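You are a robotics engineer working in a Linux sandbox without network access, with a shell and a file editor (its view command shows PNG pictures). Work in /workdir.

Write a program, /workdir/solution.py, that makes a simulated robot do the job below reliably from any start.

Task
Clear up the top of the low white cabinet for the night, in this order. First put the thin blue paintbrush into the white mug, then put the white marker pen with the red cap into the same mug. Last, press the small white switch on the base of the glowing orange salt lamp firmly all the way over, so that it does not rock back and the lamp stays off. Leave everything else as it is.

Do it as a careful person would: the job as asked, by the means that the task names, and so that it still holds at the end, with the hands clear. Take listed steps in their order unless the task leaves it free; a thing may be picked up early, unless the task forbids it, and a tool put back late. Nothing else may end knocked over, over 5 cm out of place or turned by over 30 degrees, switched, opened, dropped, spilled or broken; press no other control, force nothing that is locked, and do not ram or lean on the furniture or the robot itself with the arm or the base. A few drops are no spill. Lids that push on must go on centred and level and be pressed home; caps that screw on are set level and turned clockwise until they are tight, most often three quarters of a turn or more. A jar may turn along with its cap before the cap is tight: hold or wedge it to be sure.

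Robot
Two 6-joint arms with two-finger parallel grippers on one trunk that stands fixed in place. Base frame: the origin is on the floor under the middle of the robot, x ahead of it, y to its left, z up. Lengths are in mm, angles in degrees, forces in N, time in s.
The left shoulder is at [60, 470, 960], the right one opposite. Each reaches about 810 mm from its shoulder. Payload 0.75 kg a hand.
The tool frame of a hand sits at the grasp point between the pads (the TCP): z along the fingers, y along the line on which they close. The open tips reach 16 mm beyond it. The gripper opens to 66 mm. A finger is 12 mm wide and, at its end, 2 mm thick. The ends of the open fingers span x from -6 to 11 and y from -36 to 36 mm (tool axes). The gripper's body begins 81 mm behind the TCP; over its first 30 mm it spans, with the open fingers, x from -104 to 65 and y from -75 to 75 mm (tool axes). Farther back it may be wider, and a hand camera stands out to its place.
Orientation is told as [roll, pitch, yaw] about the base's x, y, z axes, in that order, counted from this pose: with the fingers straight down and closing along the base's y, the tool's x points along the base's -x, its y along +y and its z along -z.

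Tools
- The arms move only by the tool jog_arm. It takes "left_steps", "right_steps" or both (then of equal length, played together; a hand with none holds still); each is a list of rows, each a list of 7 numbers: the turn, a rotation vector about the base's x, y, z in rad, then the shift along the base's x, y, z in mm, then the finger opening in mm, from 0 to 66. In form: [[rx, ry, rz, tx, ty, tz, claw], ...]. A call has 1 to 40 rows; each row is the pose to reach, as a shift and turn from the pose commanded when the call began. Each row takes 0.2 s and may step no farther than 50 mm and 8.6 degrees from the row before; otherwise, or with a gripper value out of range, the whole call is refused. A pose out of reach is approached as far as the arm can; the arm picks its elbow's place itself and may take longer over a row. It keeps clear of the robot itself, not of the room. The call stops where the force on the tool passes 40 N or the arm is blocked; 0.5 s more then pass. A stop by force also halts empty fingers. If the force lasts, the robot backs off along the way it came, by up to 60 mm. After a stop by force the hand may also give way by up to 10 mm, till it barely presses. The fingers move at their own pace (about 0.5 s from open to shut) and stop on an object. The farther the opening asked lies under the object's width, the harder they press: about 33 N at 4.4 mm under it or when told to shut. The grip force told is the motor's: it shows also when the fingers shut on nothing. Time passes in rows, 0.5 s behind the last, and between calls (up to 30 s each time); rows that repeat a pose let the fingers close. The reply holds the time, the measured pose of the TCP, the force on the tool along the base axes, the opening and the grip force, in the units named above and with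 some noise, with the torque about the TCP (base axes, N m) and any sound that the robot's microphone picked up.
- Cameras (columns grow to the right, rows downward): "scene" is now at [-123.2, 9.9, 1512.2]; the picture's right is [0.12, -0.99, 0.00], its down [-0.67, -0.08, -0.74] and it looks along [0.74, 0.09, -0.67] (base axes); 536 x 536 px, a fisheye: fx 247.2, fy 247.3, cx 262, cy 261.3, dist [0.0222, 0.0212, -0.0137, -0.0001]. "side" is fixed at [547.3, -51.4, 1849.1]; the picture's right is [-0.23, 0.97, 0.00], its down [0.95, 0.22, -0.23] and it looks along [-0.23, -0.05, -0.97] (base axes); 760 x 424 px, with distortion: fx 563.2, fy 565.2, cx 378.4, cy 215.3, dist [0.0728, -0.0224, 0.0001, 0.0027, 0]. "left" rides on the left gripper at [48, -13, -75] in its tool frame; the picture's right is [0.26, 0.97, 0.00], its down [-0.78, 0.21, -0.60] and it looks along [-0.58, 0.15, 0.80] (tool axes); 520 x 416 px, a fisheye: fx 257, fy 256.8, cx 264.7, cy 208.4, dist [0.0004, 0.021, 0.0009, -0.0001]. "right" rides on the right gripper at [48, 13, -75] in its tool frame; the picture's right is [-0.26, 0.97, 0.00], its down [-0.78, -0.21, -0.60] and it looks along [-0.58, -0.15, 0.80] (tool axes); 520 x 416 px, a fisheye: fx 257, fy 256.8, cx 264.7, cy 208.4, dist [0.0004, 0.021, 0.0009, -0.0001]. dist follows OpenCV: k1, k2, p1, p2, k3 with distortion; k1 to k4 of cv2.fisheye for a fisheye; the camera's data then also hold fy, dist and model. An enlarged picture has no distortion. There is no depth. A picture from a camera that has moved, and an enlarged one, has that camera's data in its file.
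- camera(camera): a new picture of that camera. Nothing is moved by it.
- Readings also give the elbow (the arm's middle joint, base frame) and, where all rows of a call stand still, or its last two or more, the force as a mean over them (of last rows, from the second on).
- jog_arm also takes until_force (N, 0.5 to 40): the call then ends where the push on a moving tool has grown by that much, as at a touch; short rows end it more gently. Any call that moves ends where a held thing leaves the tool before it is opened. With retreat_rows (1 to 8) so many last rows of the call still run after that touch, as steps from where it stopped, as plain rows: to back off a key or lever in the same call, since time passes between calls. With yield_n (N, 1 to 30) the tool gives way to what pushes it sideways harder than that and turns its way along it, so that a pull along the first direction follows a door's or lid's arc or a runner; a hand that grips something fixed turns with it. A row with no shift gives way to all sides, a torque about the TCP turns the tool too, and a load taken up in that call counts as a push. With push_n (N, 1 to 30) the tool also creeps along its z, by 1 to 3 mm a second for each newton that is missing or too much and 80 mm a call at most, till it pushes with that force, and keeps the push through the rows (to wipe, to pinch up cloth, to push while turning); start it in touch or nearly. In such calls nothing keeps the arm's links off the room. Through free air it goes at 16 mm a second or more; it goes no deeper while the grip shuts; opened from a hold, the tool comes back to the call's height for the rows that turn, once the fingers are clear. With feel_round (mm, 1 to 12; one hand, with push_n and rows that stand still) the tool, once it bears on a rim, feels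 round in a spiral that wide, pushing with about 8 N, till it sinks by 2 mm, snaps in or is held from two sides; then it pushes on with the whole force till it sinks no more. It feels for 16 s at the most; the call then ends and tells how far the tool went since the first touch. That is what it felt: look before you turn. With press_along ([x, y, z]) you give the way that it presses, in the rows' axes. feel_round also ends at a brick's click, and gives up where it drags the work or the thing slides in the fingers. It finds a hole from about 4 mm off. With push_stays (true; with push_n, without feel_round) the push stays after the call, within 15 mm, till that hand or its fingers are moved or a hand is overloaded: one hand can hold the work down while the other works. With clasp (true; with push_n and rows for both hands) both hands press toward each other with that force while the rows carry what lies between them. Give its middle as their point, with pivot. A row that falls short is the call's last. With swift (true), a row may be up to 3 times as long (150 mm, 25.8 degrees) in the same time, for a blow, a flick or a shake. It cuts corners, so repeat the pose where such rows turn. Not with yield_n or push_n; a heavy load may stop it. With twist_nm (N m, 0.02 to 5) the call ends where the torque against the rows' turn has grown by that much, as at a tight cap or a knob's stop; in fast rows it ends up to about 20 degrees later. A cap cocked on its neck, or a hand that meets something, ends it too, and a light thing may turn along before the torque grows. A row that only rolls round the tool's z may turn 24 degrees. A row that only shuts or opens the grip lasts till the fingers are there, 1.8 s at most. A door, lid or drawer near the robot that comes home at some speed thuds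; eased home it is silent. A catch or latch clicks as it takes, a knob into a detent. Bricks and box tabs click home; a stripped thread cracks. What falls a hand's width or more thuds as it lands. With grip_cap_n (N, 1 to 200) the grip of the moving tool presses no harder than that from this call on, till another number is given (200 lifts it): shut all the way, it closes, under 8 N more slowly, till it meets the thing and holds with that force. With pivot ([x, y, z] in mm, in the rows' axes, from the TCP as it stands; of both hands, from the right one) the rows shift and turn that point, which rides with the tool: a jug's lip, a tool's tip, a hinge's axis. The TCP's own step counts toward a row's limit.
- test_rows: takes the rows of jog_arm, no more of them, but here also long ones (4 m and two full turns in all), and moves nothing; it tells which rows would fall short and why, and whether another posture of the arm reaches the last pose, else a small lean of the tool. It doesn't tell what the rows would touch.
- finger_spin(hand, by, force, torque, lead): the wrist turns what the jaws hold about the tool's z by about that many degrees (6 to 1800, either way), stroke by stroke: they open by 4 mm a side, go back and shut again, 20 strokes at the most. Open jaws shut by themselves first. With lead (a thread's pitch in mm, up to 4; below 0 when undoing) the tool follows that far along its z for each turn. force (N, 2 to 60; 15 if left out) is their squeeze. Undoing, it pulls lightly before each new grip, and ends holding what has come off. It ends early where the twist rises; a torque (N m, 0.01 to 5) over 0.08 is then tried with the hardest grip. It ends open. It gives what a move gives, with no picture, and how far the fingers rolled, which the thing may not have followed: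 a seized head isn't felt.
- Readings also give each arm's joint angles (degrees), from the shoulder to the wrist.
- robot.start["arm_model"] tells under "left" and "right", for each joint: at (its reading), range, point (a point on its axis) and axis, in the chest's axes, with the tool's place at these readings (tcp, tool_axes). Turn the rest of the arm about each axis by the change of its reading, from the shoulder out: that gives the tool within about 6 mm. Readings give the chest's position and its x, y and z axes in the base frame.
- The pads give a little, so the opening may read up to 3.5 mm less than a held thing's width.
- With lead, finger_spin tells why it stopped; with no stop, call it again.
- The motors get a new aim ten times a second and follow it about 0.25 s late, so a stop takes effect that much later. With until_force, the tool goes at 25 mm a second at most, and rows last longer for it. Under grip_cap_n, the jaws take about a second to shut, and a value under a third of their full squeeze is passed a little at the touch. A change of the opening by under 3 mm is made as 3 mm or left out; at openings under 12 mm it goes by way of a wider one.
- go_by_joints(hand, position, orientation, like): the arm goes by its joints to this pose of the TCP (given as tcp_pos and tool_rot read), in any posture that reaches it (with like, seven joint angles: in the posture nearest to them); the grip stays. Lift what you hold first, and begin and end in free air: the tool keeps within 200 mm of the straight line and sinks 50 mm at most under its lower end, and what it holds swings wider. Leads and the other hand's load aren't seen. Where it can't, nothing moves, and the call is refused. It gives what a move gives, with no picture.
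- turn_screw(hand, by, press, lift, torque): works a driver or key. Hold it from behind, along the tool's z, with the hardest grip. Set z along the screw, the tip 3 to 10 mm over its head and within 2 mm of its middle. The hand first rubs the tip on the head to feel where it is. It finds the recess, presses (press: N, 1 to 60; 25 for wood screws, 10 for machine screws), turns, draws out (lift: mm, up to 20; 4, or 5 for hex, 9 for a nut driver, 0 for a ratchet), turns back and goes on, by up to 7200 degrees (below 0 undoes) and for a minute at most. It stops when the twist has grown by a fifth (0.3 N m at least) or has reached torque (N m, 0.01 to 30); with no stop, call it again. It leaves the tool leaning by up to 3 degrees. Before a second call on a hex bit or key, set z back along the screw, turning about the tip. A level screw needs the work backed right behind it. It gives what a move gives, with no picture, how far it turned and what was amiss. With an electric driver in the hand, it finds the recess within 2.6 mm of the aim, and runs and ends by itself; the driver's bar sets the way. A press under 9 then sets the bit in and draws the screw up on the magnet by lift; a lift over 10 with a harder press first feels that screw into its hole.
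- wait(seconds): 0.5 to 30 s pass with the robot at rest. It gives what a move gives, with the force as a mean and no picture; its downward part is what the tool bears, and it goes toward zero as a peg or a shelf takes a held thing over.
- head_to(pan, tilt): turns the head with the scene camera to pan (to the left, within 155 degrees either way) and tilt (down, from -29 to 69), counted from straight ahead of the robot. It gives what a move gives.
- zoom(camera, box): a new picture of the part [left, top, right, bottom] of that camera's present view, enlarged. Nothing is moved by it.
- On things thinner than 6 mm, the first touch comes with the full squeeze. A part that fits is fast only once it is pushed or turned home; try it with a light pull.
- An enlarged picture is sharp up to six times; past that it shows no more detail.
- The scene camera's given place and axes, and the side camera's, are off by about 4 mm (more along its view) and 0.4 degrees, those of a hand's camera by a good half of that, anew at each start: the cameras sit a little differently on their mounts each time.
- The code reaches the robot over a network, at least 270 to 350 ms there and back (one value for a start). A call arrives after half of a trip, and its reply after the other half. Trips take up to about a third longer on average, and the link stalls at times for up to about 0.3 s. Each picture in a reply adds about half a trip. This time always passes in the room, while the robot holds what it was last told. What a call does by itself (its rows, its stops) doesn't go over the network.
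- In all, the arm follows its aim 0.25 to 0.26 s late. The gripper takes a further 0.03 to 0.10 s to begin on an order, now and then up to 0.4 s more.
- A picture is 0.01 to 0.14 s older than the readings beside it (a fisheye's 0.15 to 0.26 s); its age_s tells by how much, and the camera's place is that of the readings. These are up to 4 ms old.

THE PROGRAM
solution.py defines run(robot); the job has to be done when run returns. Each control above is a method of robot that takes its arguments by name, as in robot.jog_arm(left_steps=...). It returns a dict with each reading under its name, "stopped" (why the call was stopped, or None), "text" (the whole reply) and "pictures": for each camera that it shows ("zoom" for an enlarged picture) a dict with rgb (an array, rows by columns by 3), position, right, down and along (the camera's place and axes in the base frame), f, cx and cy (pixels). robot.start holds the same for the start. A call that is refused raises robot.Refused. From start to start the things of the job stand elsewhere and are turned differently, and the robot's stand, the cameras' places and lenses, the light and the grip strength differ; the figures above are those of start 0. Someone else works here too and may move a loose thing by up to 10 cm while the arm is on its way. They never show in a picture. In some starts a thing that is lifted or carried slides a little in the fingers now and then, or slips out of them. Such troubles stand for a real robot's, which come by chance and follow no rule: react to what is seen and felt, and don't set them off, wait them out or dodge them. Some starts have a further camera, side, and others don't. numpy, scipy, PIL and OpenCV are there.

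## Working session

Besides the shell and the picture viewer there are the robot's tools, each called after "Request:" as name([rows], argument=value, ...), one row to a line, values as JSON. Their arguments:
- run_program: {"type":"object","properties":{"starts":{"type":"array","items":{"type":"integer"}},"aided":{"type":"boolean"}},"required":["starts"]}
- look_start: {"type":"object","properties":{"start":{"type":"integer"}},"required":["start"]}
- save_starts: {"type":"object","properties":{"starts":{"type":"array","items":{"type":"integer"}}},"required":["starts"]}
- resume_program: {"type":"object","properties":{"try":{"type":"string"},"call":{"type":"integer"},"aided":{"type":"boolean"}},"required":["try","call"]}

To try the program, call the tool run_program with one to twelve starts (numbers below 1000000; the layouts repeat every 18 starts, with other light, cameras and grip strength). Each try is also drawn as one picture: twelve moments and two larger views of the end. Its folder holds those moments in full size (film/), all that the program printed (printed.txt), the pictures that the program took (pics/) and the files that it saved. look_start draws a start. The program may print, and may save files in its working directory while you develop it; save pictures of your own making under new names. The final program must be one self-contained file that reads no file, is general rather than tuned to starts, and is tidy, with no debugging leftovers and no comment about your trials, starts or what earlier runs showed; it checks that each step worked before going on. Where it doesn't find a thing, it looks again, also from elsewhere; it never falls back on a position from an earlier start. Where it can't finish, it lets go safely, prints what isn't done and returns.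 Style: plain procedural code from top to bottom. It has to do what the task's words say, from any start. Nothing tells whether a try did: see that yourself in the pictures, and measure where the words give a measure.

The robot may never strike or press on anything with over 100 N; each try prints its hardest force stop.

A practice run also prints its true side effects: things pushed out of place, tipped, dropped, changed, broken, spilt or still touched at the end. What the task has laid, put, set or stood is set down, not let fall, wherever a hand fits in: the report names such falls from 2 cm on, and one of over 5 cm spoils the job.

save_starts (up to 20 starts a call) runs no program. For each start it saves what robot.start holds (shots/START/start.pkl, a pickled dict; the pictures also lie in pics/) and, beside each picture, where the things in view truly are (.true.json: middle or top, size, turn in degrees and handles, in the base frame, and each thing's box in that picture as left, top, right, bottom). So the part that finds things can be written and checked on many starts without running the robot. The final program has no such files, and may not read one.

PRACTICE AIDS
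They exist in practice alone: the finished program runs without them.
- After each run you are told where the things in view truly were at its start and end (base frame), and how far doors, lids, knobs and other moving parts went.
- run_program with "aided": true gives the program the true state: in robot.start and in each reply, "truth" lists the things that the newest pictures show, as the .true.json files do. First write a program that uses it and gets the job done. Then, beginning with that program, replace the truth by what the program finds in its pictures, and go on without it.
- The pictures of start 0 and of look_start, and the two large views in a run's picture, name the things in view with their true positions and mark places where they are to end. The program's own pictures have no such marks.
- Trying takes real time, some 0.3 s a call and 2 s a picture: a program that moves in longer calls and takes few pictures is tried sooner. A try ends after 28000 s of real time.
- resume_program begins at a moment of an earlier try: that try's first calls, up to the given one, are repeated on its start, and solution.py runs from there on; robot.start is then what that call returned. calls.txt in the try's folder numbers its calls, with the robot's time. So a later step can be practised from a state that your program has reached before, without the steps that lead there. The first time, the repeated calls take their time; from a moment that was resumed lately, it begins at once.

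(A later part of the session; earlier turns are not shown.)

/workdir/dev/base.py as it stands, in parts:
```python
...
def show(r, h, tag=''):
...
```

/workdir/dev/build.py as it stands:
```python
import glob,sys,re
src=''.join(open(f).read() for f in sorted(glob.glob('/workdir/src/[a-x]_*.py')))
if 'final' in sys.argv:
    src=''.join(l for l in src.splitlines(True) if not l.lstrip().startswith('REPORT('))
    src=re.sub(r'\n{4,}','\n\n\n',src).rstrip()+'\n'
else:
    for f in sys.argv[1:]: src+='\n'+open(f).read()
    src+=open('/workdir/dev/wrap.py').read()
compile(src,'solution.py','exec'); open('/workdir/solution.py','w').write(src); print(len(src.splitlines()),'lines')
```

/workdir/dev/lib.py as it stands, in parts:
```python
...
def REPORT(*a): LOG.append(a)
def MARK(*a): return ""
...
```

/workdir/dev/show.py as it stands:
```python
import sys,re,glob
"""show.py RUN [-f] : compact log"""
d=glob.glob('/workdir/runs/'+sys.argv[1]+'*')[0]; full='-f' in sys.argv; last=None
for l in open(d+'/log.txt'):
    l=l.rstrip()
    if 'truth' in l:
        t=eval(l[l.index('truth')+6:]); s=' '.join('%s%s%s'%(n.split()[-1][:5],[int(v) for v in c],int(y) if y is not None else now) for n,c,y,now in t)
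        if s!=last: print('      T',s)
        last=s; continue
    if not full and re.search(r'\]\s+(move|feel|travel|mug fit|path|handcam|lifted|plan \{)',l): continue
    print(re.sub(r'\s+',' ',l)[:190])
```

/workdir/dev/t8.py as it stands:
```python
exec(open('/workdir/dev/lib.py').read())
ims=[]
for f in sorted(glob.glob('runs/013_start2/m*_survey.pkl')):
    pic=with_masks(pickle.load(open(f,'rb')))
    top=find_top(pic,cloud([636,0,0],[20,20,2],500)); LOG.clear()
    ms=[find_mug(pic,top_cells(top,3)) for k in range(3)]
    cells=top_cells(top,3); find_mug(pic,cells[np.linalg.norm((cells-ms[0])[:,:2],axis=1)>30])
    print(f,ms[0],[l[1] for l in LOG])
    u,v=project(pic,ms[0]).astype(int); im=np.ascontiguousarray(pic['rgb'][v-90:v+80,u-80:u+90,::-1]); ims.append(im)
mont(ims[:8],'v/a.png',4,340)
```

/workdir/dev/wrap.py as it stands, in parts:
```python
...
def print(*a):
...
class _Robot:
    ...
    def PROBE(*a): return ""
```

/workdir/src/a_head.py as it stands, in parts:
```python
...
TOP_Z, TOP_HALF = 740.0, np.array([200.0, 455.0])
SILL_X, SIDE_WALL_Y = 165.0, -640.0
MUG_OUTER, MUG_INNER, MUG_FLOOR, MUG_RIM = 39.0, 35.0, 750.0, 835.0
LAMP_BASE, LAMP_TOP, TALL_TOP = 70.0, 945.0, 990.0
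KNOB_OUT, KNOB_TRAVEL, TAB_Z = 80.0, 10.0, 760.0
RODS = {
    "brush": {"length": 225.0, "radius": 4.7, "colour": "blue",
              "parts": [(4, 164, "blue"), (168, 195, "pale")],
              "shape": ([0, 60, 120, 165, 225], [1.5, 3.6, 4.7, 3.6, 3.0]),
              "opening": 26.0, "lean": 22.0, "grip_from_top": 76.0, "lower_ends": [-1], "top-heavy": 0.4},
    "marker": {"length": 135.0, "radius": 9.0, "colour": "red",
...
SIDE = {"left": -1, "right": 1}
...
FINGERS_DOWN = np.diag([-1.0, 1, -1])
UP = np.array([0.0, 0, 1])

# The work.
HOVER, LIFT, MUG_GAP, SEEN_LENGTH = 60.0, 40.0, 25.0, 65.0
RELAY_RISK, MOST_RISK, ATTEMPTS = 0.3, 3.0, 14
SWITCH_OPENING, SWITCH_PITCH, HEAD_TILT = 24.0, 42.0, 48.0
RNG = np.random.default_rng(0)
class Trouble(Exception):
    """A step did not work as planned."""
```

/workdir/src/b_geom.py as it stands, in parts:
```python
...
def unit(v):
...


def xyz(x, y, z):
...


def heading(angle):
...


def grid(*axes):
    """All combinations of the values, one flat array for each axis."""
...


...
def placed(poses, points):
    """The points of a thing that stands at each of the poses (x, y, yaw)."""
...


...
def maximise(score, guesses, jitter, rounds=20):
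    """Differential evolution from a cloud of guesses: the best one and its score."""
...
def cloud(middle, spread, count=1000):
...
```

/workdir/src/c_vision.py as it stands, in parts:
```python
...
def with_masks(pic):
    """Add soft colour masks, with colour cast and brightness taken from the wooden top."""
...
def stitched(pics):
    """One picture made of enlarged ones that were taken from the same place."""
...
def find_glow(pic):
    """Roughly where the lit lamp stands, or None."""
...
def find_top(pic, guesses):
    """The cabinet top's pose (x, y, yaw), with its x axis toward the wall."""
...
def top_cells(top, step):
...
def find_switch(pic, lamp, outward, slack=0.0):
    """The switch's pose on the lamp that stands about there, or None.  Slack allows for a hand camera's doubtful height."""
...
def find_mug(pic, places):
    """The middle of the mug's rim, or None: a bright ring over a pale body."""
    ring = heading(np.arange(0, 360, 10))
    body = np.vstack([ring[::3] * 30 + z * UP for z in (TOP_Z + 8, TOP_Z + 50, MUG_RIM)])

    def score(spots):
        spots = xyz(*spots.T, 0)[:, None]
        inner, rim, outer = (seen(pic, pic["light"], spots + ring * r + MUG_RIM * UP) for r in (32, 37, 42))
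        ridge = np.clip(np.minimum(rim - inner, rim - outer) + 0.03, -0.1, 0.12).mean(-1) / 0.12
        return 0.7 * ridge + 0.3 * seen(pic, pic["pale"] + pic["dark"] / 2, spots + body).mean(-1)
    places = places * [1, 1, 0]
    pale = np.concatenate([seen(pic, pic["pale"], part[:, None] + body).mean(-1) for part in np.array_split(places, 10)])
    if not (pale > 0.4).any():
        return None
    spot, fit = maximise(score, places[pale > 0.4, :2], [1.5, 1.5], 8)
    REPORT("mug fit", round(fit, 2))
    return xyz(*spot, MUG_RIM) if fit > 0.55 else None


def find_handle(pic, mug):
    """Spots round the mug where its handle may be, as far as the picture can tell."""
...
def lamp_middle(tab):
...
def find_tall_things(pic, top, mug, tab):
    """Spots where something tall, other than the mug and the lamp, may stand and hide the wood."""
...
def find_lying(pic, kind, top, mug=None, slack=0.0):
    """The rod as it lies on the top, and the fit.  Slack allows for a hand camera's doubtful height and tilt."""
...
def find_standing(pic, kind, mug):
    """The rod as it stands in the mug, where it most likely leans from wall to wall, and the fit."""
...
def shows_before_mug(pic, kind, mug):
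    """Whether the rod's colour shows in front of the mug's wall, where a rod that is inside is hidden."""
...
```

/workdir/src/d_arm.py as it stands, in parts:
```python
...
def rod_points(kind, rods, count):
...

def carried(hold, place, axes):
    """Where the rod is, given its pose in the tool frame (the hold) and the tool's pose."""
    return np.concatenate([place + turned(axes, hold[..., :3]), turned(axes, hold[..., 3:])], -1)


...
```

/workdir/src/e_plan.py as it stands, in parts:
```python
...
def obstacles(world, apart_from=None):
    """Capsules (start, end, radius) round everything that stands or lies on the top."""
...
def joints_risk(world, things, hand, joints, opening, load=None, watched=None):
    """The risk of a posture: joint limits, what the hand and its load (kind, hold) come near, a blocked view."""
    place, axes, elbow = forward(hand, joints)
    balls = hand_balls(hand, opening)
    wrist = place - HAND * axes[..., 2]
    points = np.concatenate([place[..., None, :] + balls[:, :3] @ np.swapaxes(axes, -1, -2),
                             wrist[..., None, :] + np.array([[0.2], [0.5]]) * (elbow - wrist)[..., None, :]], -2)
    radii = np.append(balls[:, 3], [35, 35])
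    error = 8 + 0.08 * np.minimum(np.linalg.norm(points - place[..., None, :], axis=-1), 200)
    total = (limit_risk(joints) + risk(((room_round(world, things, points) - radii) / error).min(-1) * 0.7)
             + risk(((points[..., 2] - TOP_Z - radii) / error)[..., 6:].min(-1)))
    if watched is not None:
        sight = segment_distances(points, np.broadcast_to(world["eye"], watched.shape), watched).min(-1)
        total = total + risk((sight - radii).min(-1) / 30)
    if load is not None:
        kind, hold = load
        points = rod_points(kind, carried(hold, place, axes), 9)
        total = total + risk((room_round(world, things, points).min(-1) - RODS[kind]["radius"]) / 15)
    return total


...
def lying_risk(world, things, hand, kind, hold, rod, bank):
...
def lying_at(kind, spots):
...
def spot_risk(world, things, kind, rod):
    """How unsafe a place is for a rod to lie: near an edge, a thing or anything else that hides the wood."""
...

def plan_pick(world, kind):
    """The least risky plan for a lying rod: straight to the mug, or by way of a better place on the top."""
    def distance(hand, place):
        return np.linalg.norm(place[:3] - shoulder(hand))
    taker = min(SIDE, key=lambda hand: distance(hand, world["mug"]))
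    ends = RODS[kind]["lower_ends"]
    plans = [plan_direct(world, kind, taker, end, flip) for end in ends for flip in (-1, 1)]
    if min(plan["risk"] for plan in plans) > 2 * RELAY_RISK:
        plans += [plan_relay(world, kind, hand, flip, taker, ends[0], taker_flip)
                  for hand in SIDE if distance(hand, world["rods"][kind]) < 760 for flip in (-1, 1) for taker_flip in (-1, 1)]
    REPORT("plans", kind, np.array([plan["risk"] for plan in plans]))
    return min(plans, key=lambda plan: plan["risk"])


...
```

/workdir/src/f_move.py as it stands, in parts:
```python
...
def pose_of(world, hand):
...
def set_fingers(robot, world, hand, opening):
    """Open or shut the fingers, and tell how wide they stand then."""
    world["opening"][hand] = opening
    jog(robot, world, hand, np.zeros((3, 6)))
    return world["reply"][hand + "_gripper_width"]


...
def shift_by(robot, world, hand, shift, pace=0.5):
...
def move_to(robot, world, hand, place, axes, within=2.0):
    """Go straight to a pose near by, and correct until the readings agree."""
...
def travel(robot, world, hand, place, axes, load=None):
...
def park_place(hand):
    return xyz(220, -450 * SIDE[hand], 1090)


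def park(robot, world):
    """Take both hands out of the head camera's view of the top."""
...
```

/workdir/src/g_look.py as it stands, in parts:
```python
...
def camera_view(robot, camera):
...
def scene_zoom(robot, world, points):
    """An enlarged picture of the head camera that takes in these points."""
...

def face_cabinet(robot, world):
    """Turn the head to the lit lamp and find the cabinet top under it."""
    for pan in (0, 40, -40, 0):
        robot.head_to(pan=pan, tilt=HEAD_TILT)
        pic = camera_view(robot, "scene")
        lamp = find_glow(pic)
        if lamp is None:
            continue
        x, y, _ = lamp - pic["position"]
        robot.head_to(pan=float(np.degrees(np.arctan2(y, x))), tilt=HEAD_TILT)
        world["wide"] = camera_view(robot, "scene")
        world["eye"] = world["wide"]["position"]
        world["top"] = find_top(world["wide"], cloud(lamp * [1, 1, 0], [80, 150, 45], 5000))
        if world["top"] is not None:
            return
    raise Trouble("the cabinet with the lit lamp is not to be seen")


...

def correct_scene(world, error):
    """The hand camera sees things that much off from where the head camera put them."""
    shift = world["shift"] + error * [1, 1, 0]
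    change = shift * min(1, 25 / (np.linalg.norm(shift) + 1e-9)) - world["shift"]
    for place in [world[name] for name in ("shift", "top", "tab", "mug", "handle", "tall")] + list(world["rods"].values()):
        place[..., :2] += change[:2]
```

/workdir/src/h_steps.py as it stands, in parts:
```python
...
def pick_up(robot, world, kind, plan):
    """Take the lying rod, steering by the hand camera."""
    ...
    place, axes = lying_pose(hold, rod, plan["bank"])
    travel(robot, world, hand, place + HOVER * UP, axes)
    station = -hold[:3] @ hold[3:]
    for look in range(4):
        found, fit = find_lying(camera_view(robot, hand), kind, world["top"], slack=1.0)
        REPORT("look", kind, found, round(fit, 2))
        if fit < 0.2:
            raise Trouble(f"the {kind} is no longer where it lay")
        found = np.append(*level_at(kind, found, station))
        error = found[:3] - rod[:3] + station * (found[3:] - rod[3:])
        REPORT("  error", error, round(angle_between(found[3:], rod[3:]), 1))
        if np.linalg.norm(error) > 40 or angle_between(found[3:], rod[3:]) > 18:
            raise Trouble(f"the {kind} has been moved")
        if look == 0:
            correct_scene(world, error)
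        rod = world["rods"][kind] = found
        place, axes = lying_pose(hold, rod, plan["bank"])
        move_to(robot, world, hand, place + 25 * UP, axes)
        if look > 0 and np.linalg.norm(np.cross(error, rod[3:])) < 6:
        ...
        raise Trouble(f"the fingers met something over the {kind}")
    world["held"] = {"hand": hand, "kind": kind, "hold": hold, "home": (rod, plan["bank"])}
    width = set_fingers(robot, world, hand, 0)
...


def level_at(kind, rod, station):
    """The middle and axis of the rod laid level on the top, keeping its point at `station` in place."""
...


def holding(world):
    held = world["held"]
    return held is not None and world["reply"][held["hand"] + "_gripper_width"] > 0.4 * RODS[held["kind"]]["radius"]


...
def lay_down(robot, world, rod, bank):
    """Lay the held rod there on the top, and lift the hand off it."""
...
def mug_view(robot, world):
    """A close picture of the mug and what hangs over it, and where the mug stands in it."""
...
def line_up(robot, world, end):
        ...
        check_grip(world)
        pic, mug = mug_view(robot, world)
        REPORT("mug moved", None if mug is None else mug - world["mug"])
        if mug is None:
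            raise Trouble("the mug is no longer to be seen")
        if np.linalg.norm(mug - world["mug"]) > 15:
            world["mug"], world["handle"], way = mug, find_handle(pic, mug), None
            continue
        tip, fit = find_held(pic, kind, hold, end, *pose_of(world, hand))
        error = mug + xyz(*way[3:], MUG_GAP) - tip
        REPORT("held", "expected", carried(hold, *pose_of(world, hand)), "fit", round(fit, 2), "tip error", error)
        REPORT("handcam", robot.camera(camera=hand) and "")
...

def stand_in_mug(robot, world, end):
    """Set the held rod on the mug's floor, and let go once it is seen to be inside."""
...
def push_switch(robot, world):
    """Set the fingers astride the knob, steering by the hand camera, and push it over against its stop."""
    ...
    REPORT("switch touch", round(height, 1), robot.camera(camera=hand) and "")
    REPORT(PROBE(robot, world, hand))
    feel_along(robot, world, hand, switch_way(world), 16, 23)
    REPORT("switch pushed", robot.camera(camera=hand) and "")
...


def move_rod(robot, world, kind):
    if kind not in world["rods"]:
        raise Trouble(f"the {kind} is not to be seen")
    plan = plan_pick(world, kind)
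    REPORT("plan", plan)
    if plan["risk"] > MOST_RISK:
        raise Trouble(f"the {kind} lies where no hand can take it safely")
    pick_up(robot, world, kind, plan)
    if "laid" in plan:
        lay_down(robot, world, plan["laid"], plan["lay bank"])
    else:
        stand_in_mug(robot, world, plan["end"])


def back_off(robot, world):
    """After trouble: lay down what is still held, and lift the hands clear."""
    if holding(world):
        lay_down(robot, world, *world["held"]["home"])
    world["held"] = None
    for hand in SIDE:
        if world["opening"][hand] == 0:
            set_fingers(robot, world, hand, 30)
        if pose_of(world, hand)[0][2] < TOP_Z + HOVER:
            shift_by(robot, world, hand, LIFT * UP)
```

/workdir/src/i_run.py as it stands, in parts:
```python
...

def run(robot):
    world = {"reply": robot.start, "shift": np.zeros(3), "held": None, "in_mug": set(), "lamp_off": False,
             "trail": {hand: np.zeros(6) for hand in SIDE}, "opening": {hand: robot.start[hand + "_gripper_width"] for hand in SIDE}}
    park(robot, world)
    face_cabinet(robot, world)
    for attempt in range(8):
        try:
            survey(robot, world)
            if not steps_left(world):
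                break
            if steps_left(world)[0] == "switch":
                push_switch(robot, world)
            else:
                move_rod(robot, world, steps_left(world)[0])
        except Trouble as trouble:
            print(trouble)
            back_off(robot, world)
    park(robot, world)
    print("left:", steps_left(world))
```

View /workdir/v/a.png

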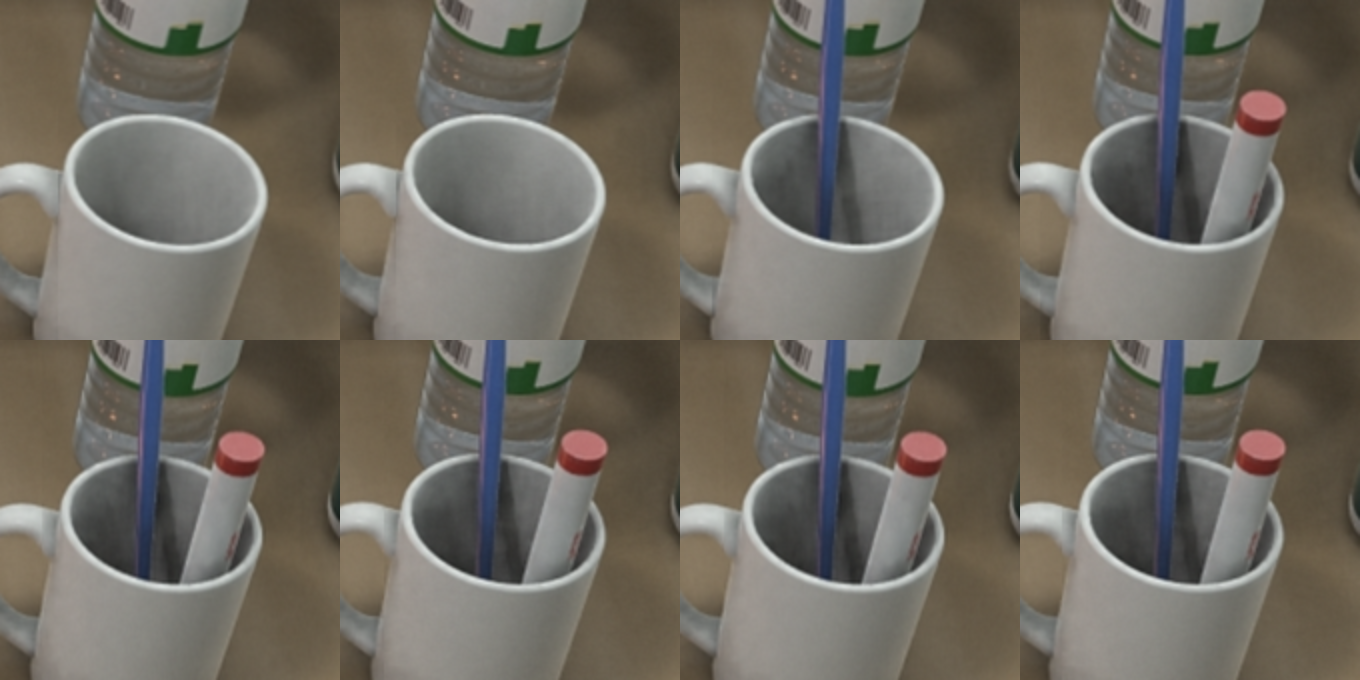

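```bash
cd /workdir && python3 - <<'E'
def sub(f,a,b):
    s=open(f).read(); assert s.count(a)==1,(f,a,s.count(a)); open(f,'w').write(s.replace(a,b))
sub('src/c_vision.py','places[pale > 0.4, :2], [1.5, 1.5], 8)','places[pale > 0.4, :2], [2, 2])')
sub('src/a_head.py','39.0, 35.0, 750.0, 835.0','39.0, 35.0, 747.0, 835.0')
sub('src/a_head.py','RELAY_RISK, MOST_RISK, ATTEMPTS = 0.3, 3.0, 14','RELAY_RISK, MOST_RISK, TRIES = 0.3, 3.0, 9')
sub('src/a_head.py','SWITCH_OPENING, SWITCH_PITCH, HEAD_TILT = 24.0, 42.0, 48.0','SWITCH_OPENING, HEAD_TILT, HIGH_Z = 24.0, 48.0, 1090.0')
sub('src/f_move.py','-450 * SIDE[hand], 1090)','-450 * SIDE[hand], HIGH_Z)')
sub('src/h_steps.py','    REPORT(PROBE(robot, world, hand))\n','')
s=open('src/g_look.py').read()
i=s.index('def face_cabinet'); j=s.index('def correct_scene')
s=s[:i]+'''def turn_head(robot, world, pan):
    robot.head_to(pan=float(pan), tilt=HEAD_TILT)
    world["wide"] = camera_view(robot, "scene")


def find_cabinet(robot, world):
    """Look round for the lit lamp, and find the cabinet top under it."""
    for pan in (0, 40, -40):
        turn_head(robot, world, pan)
        lamp = find_glow(world["wide"])
        top = None if lamp is None else find_top(world["wide"], cloud(lamp * [1, 1, 0], [80, 150, 45], 5000))
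        if top is not None:
            x, y, _ = lamp - world["wide"]["position"]
            world.update(top=top, lamp=lamp, pan=np.degrees(np.arctan2(y, x)))
            return
    raise Trouble("the cabinet with the lit lamp is not to be seen")


def find_fixtures(world, pic):
    """Note the top, the lamp, the mug and what else stands there.  Tells whether the picture shows them."""
    top, glow = find_top(pic, cloud(world["top"], [10, 10, 1.5], 400)), find_glow(pic)
    if top is None:
        return False
    switch = find_switch(pic, world["lamp"] if glow is None else glow, top[2] + 180)
    mug = find_mug(pic, top_cells(top, 3))
    if switch is None or mug is None:
        return False
    world.setdefault("side", np.sign(switch[4]))
    world.update(view=pic, top=top, tab=switch[:3], knob=switch[4], lamp=lamp_middle(switch[:3]), mug=mug,
                 handle=find_handle(pic, mug), tall=find_tall_things(pic, top, mug, switch[:3]))
    world["done"]["switch"] = glow is None and -world["side"] * switch[4] > 0.35 * KNOB_TRAVEL
    return True


def survey(robot, world):
    """Find everything on the top afresh, with the hands out of the way, and note which steps are done."""
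    park(robot, world)
    if "top" not in world:
        find_cabinet(robot, world)
    thirds = [placed(world["top"], xyz(*grid([-220, 200], [y - 190, y + 190], [TOP_Z]))) for y in (-300, 0, 300)]
    for glance in (0, 15, -15):
        turn_head(robot, world, world["pan"] + glance)
        pic = with_masks(stitched([scene_zoom(robot, world, np.vstack([part, part[2:] + 130 * UP])) for part in thirds]))
        if find_fixtures(world, pic):
            break
    else:
        raise Trouble("the mug or the lamp's switch is not to be seen")
    world["rods"] = {}
    for kind in RODS:
        lying, lying_fit = find_lying(pic, kind, world["top"], world["mug"])
        standing, standing_fit = find_standing(pic, kind, world["mug"])
        REPORT("survey", kind, "lying", lying, round(lying_fit, 2), "standing", standing, round(standing_fit, 2))
        world["done"][kind] = standing_fit + (0.15 if kind in world["let go"] else -0.1) > max(lying_fit, 0.35)
        if world["done"][kind] or lying_fit > 0.3:
            world["rods"][kind] = standing if world["done"][kind] else lying
    REPORT(MARK("survey", pic, np.vstack([world["mug"]] + [rod_points(k, r, 8) for k, r in world["rods"].items()]), world["mug"] + 37 * heading(np.arange(0, 360, 30))))


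def search_from_above(robot, world, kind):
    """Look with the hand cameras for a rod that the head camera doesn't show."""
    for hand in SIDE:
        rows, columns, _ = robot.start["pictures"][hand]["rgb"].shape
        for x, y in ((450, 400), (340, 150)):
            travel(robot, world, hand, xyz(x, -y * SIDE[hand], HIGH_Z), FINGERS_DOWN)
            sightings = []
            for left, top in zip(*grid([0.02, 0.38], [0.02, 0.38])):
                box = np.multiply([left, top, left + 0.6, top + 0.6], [columns, rows] * 2).astype(int).tolist()
                sightings.append(find_lying(with_masks(robot.zoom(camera=hand, box=box)["pictures"]["zoom"]), kind, world["top"], slack=1.0))
            rod, fit = max(sightings, key=lambda sighting: sighting[1])
            REPORT("search", hand, rod, [round(s[1], 2) for s in sightings])
            if fit > 0.45:
                park(robot, world)
                return laid_level(kind, rod, 0)
        park(robot, world)
    raise Trouble(f"the {kind} is not to be seen")


'''+s[j:]
s=s.replace('("shift", "top", "tab", "mug", "handle", "tall")','("shift", "top", "tab", "lamp", "mug", "handle", "tall")')
open('src/g_look.py','w').write(s)
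sub('src/e_plan.py','np.broadcast_to(world["eye"], watched.shape)','np.broadcast_to(world["wide"]["position"], watched.shape)')
sub('src/e_plan.py','''def plan_pick(''','''def plan_rest(world, kind, hand, hold, home):
    """A free place near its old one for the held rod, and the hand's bank there."""
    things = obstacles(world, kind)
    old = np.array([*home[:2], np.degrees(np.arctan2(home[4], home[3])), 0])

    def score(p):
        laid = lying_at(kind, p)
        return -(lying_risk(world, things, hand, kind, hold, laid, p[:, 3]) + spot_risk(world, things, kind, laid)
                 + (((p - old) / [120, 120, 60, 25]) ** 2).sum(-1))
    p, _ = maximise(score, cloud(old, [50, 50, 20, 3], 600), [8, 8, 4, 2], 12)
    return lying_at(kind, p), p[3]


def plan_pick(''')
s=open('src/h_steps.py').read()
i=s.index('def level_at'); j=s.index('def holding')
s=s[:i]+s[j:]
s=s.replace('found = np.append(*level_at(kind, found, station))','found = laid_level(kind, found, station)')
s=s.replace('"home": (rod, plan["bank"])}','"home": rod}')
i=s.index('def move_rod')
s=s[:i]+'''def move_rod(robot, world, kind):
    """Bring the rod into the mug, or to a place from where it can be brought there."""
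    if kind not in world["rods"]:
        world["rods"][kind] = search_from_above(robot, world, kind)
    plan = plan_pick(world, kind)
    REPORT("plan", plan)
    if plan["risk"] > MOST_RISK:
        raise Trouble(f"the {kind} lies where no hand can take it safely")
    pick_up(robot, world, kind, plan)
    if "laid" in plan:
        lay_down(robot, world, plan["laid"], plan["lay bank"])
    else:
        stand_in_mug(robot, world, plan["end"])


def back_off(robot, world):
    """Lift the hands clear of the top, and lay down what is still held."""
    for hand in SIDE:
        place, axes = pose_of(world, hand)
        if place[2] < TOP_Z + LIFT:
            shift_by(robot, world, hand, LIFT * unit(UP - axes[:, 2]))
    if holding(world):
        held = world["held"]
        lay_down(robot, world, *plan_rest(world, held["kind"], held["hand"], held["hold"], held["home"]))
    world["held"] = None


'''
s=s.replace('''    pic, mug = mug_view(robot, world)
    REPORT("in mug", round(height, 1), mug)
    if height > 25 or shows_before_mug(pic, kind, world["mug"]):
        move_to(robot, world, hand, over, axes, 5)
        raise Trouble(f"the {kind} didn't go into the mug")
    world["held"], world["rods"][kind] = None, carried(hold, *pose_of(world, hand))
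''','''    pic, mug = mug_view(robot, world)
    REPORT("in mug", round(height, 1), mug)
    moved = mug is not None and np.linalg.norm(mug - world["mug"]) > 20
    if height > 25 or moved or shows_before_mug(pic, kind, world["mug"]):
        move_to(robot, world, hand, over, axes, 5)
        world["mug"] = world["mug"] if mug is None else mug
        raise Trouble(f"the {kind} didn't go into the mug")
    world["held"], world["rods"][kind] = None, carried(hold, *pose_of(world, hand))
    world["let go"].add(kind)
''')
open('src/h_steps.py','w').write(s)
sub('src/d_arm.py','''def carried(''','''def laid_level(kind, rod, station):
    """The rod laid level on the top, with its point at `station` from the middle kept in place."""
    axis = unit(rod[3:] * [1, 1, 0])
    x, y, _ = rod[:3] + station * (rod[3:] - axis)
    return np.append(xyz(x, y, TOP_Z + RODS[kind]["radius"]), axis)


def carried(''')
open('src/i_run.py','w').write('''def run(robot):
    world = {"reply": robot.start, "shift": np.zeros(3), "held": None, "let go": set(), "done": dict.fromkeys(STEPS, False),
             "trail": {hand: np.zeros(6) for hand in SIDE}, "opening": {hand: robot.start[hand + "_gripper_width"] for hand in SIDE}}
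    tries = dict.fromkeys(STEPS, 0)
    step = "brush"
    while step and tries[step] < TRIES:
        tries[step] += 1
        try:
            back_off(robot, world)
            survey(robot, world)
            step = next((name for name in STEPS if not world["done"][name]), None)
            if step == "switch":
                push_switch(robot, world)
            elif step:
                move_rod(robot, world, step)
        except (Trouble, robot.Refused) as trouble:
            print(f"Trying again: {trouble}.")
    try:
        back_off(robot, world)
        park(robot, world)
    except (Trouble, robot.Refused) as trouble:
        print(f"The hands may not be clear: {trouble}.")
    for name, words in STEPS.items():
        print(f"{'Done' if world['done'][name] else 'Not done'}: {words}.")
''')
sub('src/a_head.py','# The work.\n','''# The work.
STEPS = {"brush": "put the paintbrush into the mug", "marker": "put the marker into the mug", "switch": "switch the lamp off"}
''')
E
python3 dev/t8.py; python3 dev/build.py
```

```text
runs/013_start2/m009_survey.pkl [ 607.7 -232.8  835. ] [np.float32(1.0), np.float32(1.0), np.float32(1.0), np.float32(0.48)]
runs/013_start2/m050_survey.pkl [ 590.5 -234.2  835. ] [np.float32(1.0), np.float32(1.0), np.float32(1.0), np.float32(0.48)]
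runs/013_start2/m110_survey.pkl [ 592.7 -229.8  835. ] [np.float32(0.91), np.float32(0.91), np.float32(0.91), np.float32(0.48)]
runs/013_start2/m167_survey.pkl [ 588.2 -225.8  835. ] [np.float32(0.75), np.float32(0.75), np.float32(0.75), np.float32(0.48)]
runs/013_start2/m190_survey.pkl [ 600.3 -236.4  835. ] [np.float32(0.78), np.float32(0.78), np.float32(0.78), np.float32(0.47)]
runs/013_start2/m219_survey.pkl [ 604.2 -235.8  835. ] [np.float32(0.78), np.float32(0.78), np.float32(0.78), np.float32(0.48)]
runs/013_start2/m244_survey.pkl [ 601.7 -236.5  835. ] [np.float32(0.79), np.float32(0.79), np.float32(0.79), np.float32(0.5)]
runs/013_start2/m274_survey.pkl [ 602.8 -236.7  835. ] [np.float32(0.78), np.float32(0.78), np.float32(0.78), np.float32(0.48)]
1212 lines
```

```bash
cd /workdir && python3 - <<'E'
def sub(f,a,b):
    s=open(f).read(); assert s.count(a)==1,(f,a,s.count(a)); open(f,'w').write(s.replace(a,b))
sub('src/i_run.py','''    step = "brush"
    while step and tries[step] < TRIES:
        tries[step] += 1
''','''    for _ in range(len(STEPS) * TRIES):
''')
sub('src/i_run.py','''            if step == "switch":
                push_switch(robot, world)
            elif step:
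''','''            if step is None or tries[step] == TRIES:
                break
            tries[step] += 1
            if step == "switch":
                push_switch(robot, world)
            else:
''')
sub('src/h_steps.py','''    """Lift the hands clear of the top, and lay down what is still held."""
''','''    """Lift the hands clear of the top, and lay down what is still held."""
    held = world["held"]
    if held and not holding(world):
        world["held"] = None
        set_fingers(robot, world, held["hand"], RODS[held["kind"]]["opening"])
''')
sub('src/h_steps.py','''    if holding(world):
        held = world["held"]
        lay_down(robot, world, *plan_rest(world, held["kind"], held["hand"], held["hold"], held["home"]))
    world["held"] = None
''','''    if world["held"]:
        lay_down(robot, world, *plan_rest(world, held["kind"], held["hand"], held["hold"], held["home"]))
''')
sub('src/h_steps.py','''    return held is not None and world["reply"]''','''    return world["reply"]''')
sub('src/a_head.py','0.3, 3.0, 9','0.3, 3.0, 8')
E
python3 dev/build.py
```

```text
1215 lines
```

Request:
run_program(starts=[20,22,24,25,26,28], aided=true)

```text
start 20: the program ran to its end; ended at 329 s after 219 calls; force stops 0; side effects: none; picture: runs/016_start20/film.png
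truly, at the start (base frame, mm): art brush middle [611.0, 215.0, 745.0], turned 83.0 degrees; mug middle [597.0, -214.0, 787.0], turned 74.0 degrees; marker pen middle [514.0, -98.0, 749.0], turned -10.0 degrees; lamp switch middle [570.0, 25.0, 764.0], slid to 5.0 (shut -5.0, open 5.0); salt lamp middle [639.0, 20.0, 840.0], turned 90.0 degrees; lid middle [740.0, -260.0, 950.0], turned 90.0 degrees
truly, at the end (base frame, mm): art brush middle [623.0, -230.0, 839.0], turned 4.0 degrees; mug middle [594.0, -214.0, 787.0], turned 77.0 degrees; marker pen middle [590.0, -212.0, 814.0], turned 59.0 degrees; lamp switch middle [570.0, 15.0, 764.0], slid to -5.0 (shut -5.0, open 5.0)
truly, parts that move: lamp switch slides from -5 (shut) to 5 (open) mm: 5 at the start, -5 to 5 on the way, -5 at the end; left cabinet door turns from 0 (shut) to 105 (open) degrees: 0 at the start, 0 to 0 on the way, 0 at the end; spray bottle trigger turns from 0 (shut) to 20 (open) degrees: -0 at the start, -0 to -0 on the way, -0 at the end; right cabinet door turns from 0 (shut) to 105 (open) degrees: 0 at the start, 0 to 0 on the way, 0 at the end
Trying again: the marker has been moved.
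Done: put the paintbrush into the mug.
Done: put the marker into the mug.
Done: switch the lamp off.
calls 219 pics 48 sim 327 s real 277 s

start 22: the program ran to its end; ended at 411 s after 244 calls; force stops 0; side effects: none; picture: runs/016_start22/film.png
truly, at the start (base frame, mm): art brush middle [484.0, 288.0, 745.0], turned 14.0 degrees; mug middle [434.0, -326.0, 787.0], turned -20.0 degrees; marker pen middle [475.0, -98.0, 749.0], turned 176.0 degrees; lamp switch middle [520.0, 25.0, 764.0], slid to 5.0 (shut -5.0, open 5.0); salt lamp middle [589.0, 20.0, 840.0], turned 90.0 degrees; lid middle [690.0, -260.0, 950.0], turned 90.0 degrees
truly, at the end (base frame, mm): art brush middle [428.0, -351.0, 839.0], turned -71.0 degrees; mug middle [434.0, -326.0, 787.0], turned -20.0 degrees; marker pen middle [402.0, -324.0, 814.0], turned 54.0 degrees; lamp switch middle [520.0, 25.0, 764.0], slid to 5.0 (shut -5.0, open 5.0)
truly, parts that move: lamp switch slides from -5 (shut) to 5 (open) mm: 5 at the start, 5 to 5 on the way, 5 at the end; left cabinet door turns from 0 (shut) to 105 (open) degrees: 0 at the start, 0 to 0 on the way, 0 at the end; spray bottle trigger turns from 0 (shut) to 20 (open) degrees: -0 at the start, -0 to -0 on the way, -0 at the end; right cabinet door turns from 0 (shut) to 105 (open) degrees: 0 at the start, 0 to 0 on the way, 0 at the end
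Trying again: the brush has been moved.
Trying again: the brush is no longer where it lay.
Trying again: the brush is no longer where it lay.
Trying again: the brush is no longer where it lay.
Trying again: the brush is no longer where it lay.
Not done: put the paintbrush into the mug.
Done: put the marker into the mug.
Not done: switch the lamp off.
calls 244 pics 64 sim 409 s real 347 s

start 24: the program ran to its end; ended at 303 s after 191 calls; force stops 0; side effects: none; picture: runs/016_start24/film.png
truly, at the start (base frame, mm): art brush middle [396.0, 272.0, 745.0], turned 71.0 degrees; mug middle [341.0, -430.0, 787.0], turned -159.0 degrees; marker pen middle [396.0, -188.0, 749.0], turned -145.0 degrees; lamp switch middle [420.0, -25.0, 764.0], slid to 5.0 (shut -5.0, open 5.0); salt lamp middle [489.0, -30.0, 840.0], turned 90.0 degrees; lid middle [590.0, -310.0, 950.0], turned 90.0 degrees; salt lamp cord middle [593.0, 159.0, 755.0]; water bottle middle [590.0, -310.0, 846.0], turned 90.0 degrees; salt lamp plug middle [688.0, 210.0, 860.0], turned -90.0 degrees; spray bottle middle [570.0, -430.0, 875.0], turned 150.0 degrees
truly, at the end (base frame, mm): art brush middle [367.0, -455.0, 840.0], turned -78.0 degrees; mug middle [341.0, -430.0, 787.0], turned -159.0 degrees; marker pen middle [349.0, -433.0, 814.0], turned 58.0 degrees; lamp switch middle [420.0, -39.0, 764.0], slid to -5.0 (shut -5.0, open 5.0); spray bottle trigger middle [602.0, -448.0, 965.0], turned to -0.0 degrees (shut 0.0, open 20.0); lid middle [590.0, -310.0, 950.0], turned 90.0 degrees; spray bottle middle [570.0, -430.0, 875.0], turned 150.0 degrees
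truly, parts that move: lamp switch slides from -5 (shut) to 5 (open) mm: 5 at the start, -5 to 5 on the way, -5 at the end; left cabinet door turns from 0 (shut) to 105 (open) degrees: 0 at the start, 0 to 0 on the way, 0 at the end; spray bottle trigger turns from 0 (shut) to 20 (open) degrees: -0 at the start, -0 to -0 on the way, -0 at the end; right cabinet door turns from 0 (shut) to 105 (open) degrees: 0 at the start, 0 to 0 on the way, 0 at the end
Done: put the paintbrush into the mug.
Done: put the marker into the mug.
Done: switch the lamp off.
calls 191 pics 39 sim 301 s real 262 s

start 25: the program ran to its end; ended at 376 s after 242 calls; force stops 1, the hardest at 40 N; side effects: none; picture: runs/016_start25/film.png
truly, at the start (base frame, mm): art brush middle [417.0, 309.0, 745.0], turned -119.0 degrees; mug middle [434.0, -384.0, 787.0], turned -70.0 degrees; marker pen middle [428.0, -182.0, 749.0], turned -47.0 degrees; lamp switch middle [470.0, 25.0, 764.0], slid to 5.0 (shut -5.0, open 5.0); lid middle [640.0, -260.0, 950.0], turned 90.0 degrees; salt lamp middle [538.0, 20.0, 840.0], turned 90.0 degrees; water bottle middle [640.0, -260.0, 846.0], turned 90.0 degrees; spray bottle middle [620.0, -380.0, 875.0], turned 150.0 degrees; salt lamp cord middle [643.0, 209.0, 755.0]
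truly, at the end (base frame, mm): art brush middle [436.0, -398.0, 839.0], turned -73.0 degrees; mug middle [434.0, -384.0, 787.0], turned -70.0 degrees; marker pen middle [445.0, -379.0, 813.0], turned 103.0 degrees; lamp switch middle [470.0, 15.0, 764.0], slid to -5.0 (shut -5.0, open 5.0)
truly, parts that move: lamp switch slides from -5 (shut) to 5 (open) mm: 5 at the start, -5 to 5 on the way, -5 at the end; left cabinet door turns from 0 (shut) to 105 (open) degrees: 0 at the start, 0 to 0 on the way, 0 at the end; right cabinet door turns from 0 (shut) to 105 (open) degrees: 0 at the start, 0 to 0 on the way, 0 at the end; spray bottle trigger turns from 0 (shut) to 20 (open) degrees: -0 at the start, -0 to -0 on the way, -0 at the end
Trying again: the right arm stopped: stopped in row 1 (right hand): the force on the tool passed its limit at 40 N (the readings are from after the stop); the commanded pose is now the measured one.
Trying again: the brush has been moved.
Done: put the paintbrush into the mug.
Done: put the marker into the mug.
Done: switch the lamp off.
calls 242 pics 53 sim 374 s real 304 s

start 26: the program ran to its end; ended at 378 s after 195 calls; force stops 1, the hardest at 40 N; side effects: brush mug was pushed out of place; picture: runs/016_start26/film.png
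truly, at the start (base frame, mm): art brush middle [545.0, 277.0, 745.0], turned -48.0 degrees; mug middle [609.0, -141.0, 787.0], turned 142.0 degrees; marker pen middle [476.0, -165.0, 749.0], turned 75.0 degrees; lamp switch middle [570.0, 25.0, 764.0], slid to 5.0 (shut -5.0, open 5.0); salt lamp middle [639.0, 20.0, 840.0], turned 90.0 degrees
truly, at the end (base frame, mm): art brush middle [562.0, -342.0, 745.0], turned -144.0 degrees; mug middle [650.0, -178.0, 787.0], turned -172.0 degrees; marker pen middle [476.0, -165.0, 749.0], turned 75.0 degrees; lamp switch middle [570.0, 25.0, 764.0], slid to 5.0 (shut -5.0, open 5.0)
truly, parts that move: lamp switch slides from -5 (shut) to 5 (open) mm: 5 at the start, 5 to 5 on the way, 5 at the end; left cabinet door turns from 0 (shut) to 105 (open) degrees: 0 at the start, 0 to 0 on the way, 0 at the end; right cabinet door turns from 0 (shut) to 105 (open) degrees: 0 at the start, 0 to 0 on the way, 0 at the end; spray bottle trigger turns from 0 (shut) to 20 (open) degrees: -0 at the start, -0 to -0 on the way, -0 at the end
Trying again: the brush is no longer where it lay.
Trying again: the brush has been moved.
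Trying again: the brush is not to be seen in the hand.
Trying again: the right arm stopped: stopped in row 26 (right hand): the held thing left the tool; the commanded pose is now the measured one.
Trying again: the brush is no longer where it lay.
Trying again: the brush has been moved.
Trying again: the right arm stopped: stopped in row 3 (right hand): the force on the tool passed its limit at 40 N (the readings are from after the stop); the commanded pose is now the measured one.
Not done: put the paintbrush into the mug.
Not done: put the marker into the mug.
Not done: switch the lamp off.
calls 195 pics 51 sim 376 s real 322 s

start 28: the program ran to its end; ended at 287 s after 199 calls; force stops 0; side effects: none; picture: runs/016_start28/film.png
truly, at the start (base frame, mm): art brush middle [372.0, 278.0, 745.0], turned 145.0 degrees; mug middle [450.0, -219.0, 787.0], turned 37.0 degrees; marker pen middle [340.0, -141.0, 749.0], turned 91.0 degrees; lamp switch middle [420.0, -25.0, 764.0], slid to 5.0 (shut -5.0, open 5.0); salt lamp middle [489.0, -30.0, 840.0], turned 90.0 degrees; lid middle [590.0, -310.0, 950.0], turned 90.0 degrees; salt lamp cord middle [593.0, 159.0, 755.0]; salt lamp plug middle [688.0, 210.0, 860.0], turned -90.0 degrees; water bottle middle [590.0, -310.0, 846.0], turned 90.0 degrees; spray bottle trigger middle [602.0, -448.0, 965.0], turned to -0.0 degrees (shut 0.0, open 20.0); spray bottle middle [570.0, -430.0, 875.0], turned 150.0 degrees
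truly, at the end (base frame, mm): art brush middle [461.0, -252.0, 840.0], turned -50.0 degrees; mug middle [450.0, -219.0, 787.0], turned 37.0 degrees; marker pen middle [428.0, -245.0, 814.0], turned 73.0 degrees; lamp switch middle [420.0, -38.0, 764.0], slid to -5.0 (shut -5.0, open 5.0); spray bottle trigger middle [602.0, -448.0, 965.0], turned to -0.0 degrees (shut 0.0, open 20.0); lid middle [590.0, -310.0, 950.0], turned 90.0 degrees; spray bottle middle [570.0, -430.0, 875.0], turned 150.0 degrees
truly, parts that move: lamp switch slides from -5 (shut) to 5 (open) mm: 5 at the start, -5 to 5 on the way, -5 at the end; spray bottle trigger turns from 0 (shut) to 20 (open) degrees: -0 at the start, -0 to -0 on the way, -0 at the end; left cabinet door turns from 0 (shut) to 105 (open) degrees: 0 at the start, 0 to 0 on the way, 0 at the end; right cabinet door turns from 0 (shut) to 105 (open) degrees: 0 at the start, 0 to 0 on the way, 0 at the end
Done: put the paintbrush into the mug.
Done: put the marker into the mug.
Done: switch the lamp off.
calls 199 pics 41 sim 285 s real 251 s
```

```bash
cd /workdir && python3 dev/show.py 016_start22 | grep -v -e "\] $" -e "switch \[" | cut -c1-175 | head -75
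```

```text
      T brush[484, 288, 745]14 mug[434, -326, 787]-20 pen[475, -98, 749]176 switc[520, 25, 764]5.0
[9 p5 11s] survey brush lying [487.95 276.57 744.7 0.97 0.24 0. ] 0.9 standing [ 388.93 -305.1 837.06 -0.53 0.27 0.8 ] -0.1
[9 p5 11s] survey marker lying [ 478.33 -111.48 749. -1. 0.08 0. ] 0.67 standing [ 411.17 -337.14 813.3 0.14 0.13 -0.98] 0.05
[9 p5 11s]
[9 p5 11s] plans brush [20.28 20.59 0.66 0.66 0.65 0.66]
[12 p6 30s] look brush [488.62 288.62 745.23 0.97 0.26 -0.04] 0.81
[12 p6 30s] error [ 0.74 11.83 0. ] 1.1
[15 p7 33s] look brush [490.56 289.17 744.01 0.97 0.26 -0.05] 0.87
[15 p7 33s] error [1.94 0.59 0. ] 0.2
[27 p7 47s] grip brush height -1.9 width 7.3
      T brush[431, 73, 745]-91 mug[434, -326, 787]-20 pen[475, -98, 749]176 switc[520, 25, 764]5.0
[48 p11 86s] survey brush lying [431.8 74.5 744.7 -0. -1. 0. ] 0.87 standing [ 382.39 -305.5 837.01 -0.5 0.34 0.8 ] -0.1
[48 p11 86s] survey marker lying [479.43 -99.61 749. -1. 0.08 0. ] 0.67 standing [ 409.31 -333.51 812.7 0.11 -0.2 -0.97] 0.05
[48 p11 86s]
[48 p11 86s] plans brush [0.21 0.21]
      T brush[445, 160, 745]-89 mug[434, -326, 787]-20 pen[475, -98, 749]176 switc[520, 25, 764]5.0
[51 p12 100s] look brush [442.15 144.78 744.45 -0.01 -1. -0. ] 0.45
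[51 p12 100s] error [10.21 70.29 0. ] 0.2
[51 p12 100s] PRINT Trying again: the brush has been moved.
[57 p16 110s] survey brush lying [446.54 161.53 744.7 0.03 -1. 0. ] 0.89 standing [ 392.21 -289.82 838.13 -0.52 0.27 0.81] -0.1
[57 p16 110s] survey marker lying [479.04 -99.5 749. -1. 0.08 0. ] 0.68 standing [ 410.83 -324.08 811.87 0.19 -0.2 -0.96] 0.05
[57 p16 110s]
[57 p16 110s] plans brush [1.23 1.19 0.67 0.67 0.67 0.68]
[60 p17 125s] look brush [446.5 150.22 740.84 0.03 -1. -0.05] 0.74
[60 p17 125s] error [ 0.01 -11.33 0. ] 0.2
[62 p18 127s] look brush [447.82 145.5 738.75 0.04 -1. -0.05] 0.72
[62 p18 127s] error [ 1.19 -4.73 0. ] 0.5
[72 p18 138s] grip brush height 2.1 width 7.1
      T brush[431, 93, 745]-90 mug[434, -326, 787]-20 pen[475, -98, 749]176 switc[520, 25, 764]5.0
[91 p22 168s] survey brush lying [432.69 83.39 744.7 -0.01 -1. 0. ] 0.84 standing [ 386.71 -310.33 835.74 -0.53 0.3 0.79] -0.1
[91 p22 168s] survey marker lying [ 479. -110.89 749. -1. 0.08 0. ] 0.69 standing [ 413.18 -332.69 811.32 0.05 -0.3 -0.95] 0.05
[91 p22 168s]
[91 p22 168s] plans brush [0.25 0.25]
[94 p23 181s] look brush [437.53 98.09 740.33 -0.06 -0.99 0.08] 0.82
[94 p23 181s] error [ 2.64 14.92 0. ] 3.0
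[96 p24 183s] look brush [437.4 97.03 739.98 -0.06 -1. 0.08] 0.83
[96 p24 183s] error [-0.29 -1.06 0. ] 0.2
[107 p24 196s] grip brush height 4.5 width 8.2
[108 p24 198s] way [-75.64 18.26 -0.11 0.1 -1.23] 0.12
      T brush[430, -351, 977]-73 mug[434, -326, 787]-20 pen[475, -98, 749]176 switc[520, 25, 764]5.0
[112 p25 208s] mug moved [0.04 0.15 0. ]
[112 p25 208s] held errors [-1.89 0.84 13.25 -4.5 2.35 -1.26 0.64 0.69]
[112 p25 208s] held expected [ 426.92 -347.01 965.51 0.08 -0.31 0.95] fit 0.79 tip error [-8.88 1.22 -3.03]
      T brush[420, -351, 973]-72 mug[434, -326, 787]-20 pen[475, -98, 749]176 switc[520, 25, 764]5.0
[115 p27 210s] mug moved [-0.41 1.13 0. ]
[115 p27 210s] held errors [-1.87 1.54 13.95 -5.93 0.68 -0.58 1.3 1.06]
[115 p27 210s] held expected [ 417.96 -347.3 961.2 0.08 -0.3 0.95] fit 0.76 tip error [0.92 3.45 2.02]
      T brush[419, -334, 854]-72 mug[434, -326, 787]-20 pen[475, -98, 749]176 switc[520, 25, 764]5.0
[141 p29 236s] in mug -7.3 [ 418.62 -313.64 835. ]
      T brush[428, -351, 839]-71 mug[434, -326, 787]-20 pen[475, -98, 749]176 switc[520, 25, 764]5.0
[149 p33 249s] survey brush lying [ 527.46 -418.96 744.7 0.61 -0.79 0. ] 0.4 standing [ 430.77 -346.78 835.75 0.2 -0.58 0.79] 0.7
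[149 p33 249s] survey marker lying [481.95 -94.78 749. -0.99 0.11 0. ] 0.68 standing [ 433.35 -301.4 813.77 0.11 0.1 -0.99] 0.05
[149 p33 249s]
[149 p33 249s] plans marker [0.49 0.41 1.02 1.53]
[152 p34 263s] look marker [ 472.72 -102.16 750.22 -1. 0.1 -0. ] 0.68
[152 p34 263s] error [-9.3 -8.05 0. ] 0.8
[155 p35 266s] look marker [ 477. -103.6 748.06 -0.99 0.11 -0.01] 0.53
[155 p35 266s] error [ 4.32 -1.1 0. ] 0.4
[165 p35 277s] grip marker height 1.1 width 19.1
[166 p35 279s] way [ 50.07 2.12 1.07 -17.85 -3.31] 0.45
      T brush[428, -351, 839]-71 mug[434, -326, 787]-20 pen[393, -315, 933]108 switc[520, 25, 764]5.0
[169 p36 289s] mug moved [1.25 1.11 0. ]
[169 p36 289s] held errors [ 2.93 -1.88 -10.14 4.48 -1.99 -0.92 -1.74 -0.06]
[169 p36 289s] held expected [ 390.7 -322.79 926.73 0.02 0.04 1. ] fit 0.78 tip error [ 5.36 -5.95 4.83]
      T brush[428, -351, 839]-71 mug[434, -326, 787]-20 pen[393, -315, 933]107 switc[520, 25, 764]5.0
      T brush[428, -351, 839]-71 mug[434, -326, 787]-20 pen[399, -322, 937]112 switc[520, 25, 764]5.0
[172 p38 291s] mug moved [1.42 1.14 0. ]
[172 p38 291s] held errors [ 0.58 -1.25 -5.65 8.89 -1.09 -1.59 -0.39 -0.82]
[172 p38 291s] held expected [ 396.79 -329.5 929.27 0.01 0.04 1. ] fit 0.77 tip error [0.34 0.95 0.63]
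      T brush[428, -351, 839]-71 mug[434, -326, 787]-20 pen[401, -322, 815]108 switc[520, 25, 764]5.0
[200 p40 319s] in mug -11.5 [ 409.48 -320.59 835. ]
      T brush[428, -351, 839]-71 mug[434, -326, 787]-20 pen[402, -324, 814]54 switc[520, 25, 764]5.0
[208 p44 333s] survey brush lying [ 517.94 -428.14 744.7 0.66 -0.75 0. ] 0.58 standing [ 421.9 -354.17 835.74 0.2 -0.58 0.79] 0.25
[208 p44 333s] survey marker lying [ 449.42 -372.02 749. -0.91 0.42 0. ] 0.01 standing [ 402.66 -328.65 806.63 -0.42 0.2 0.88] 0.48
[208 p44 333s]
```

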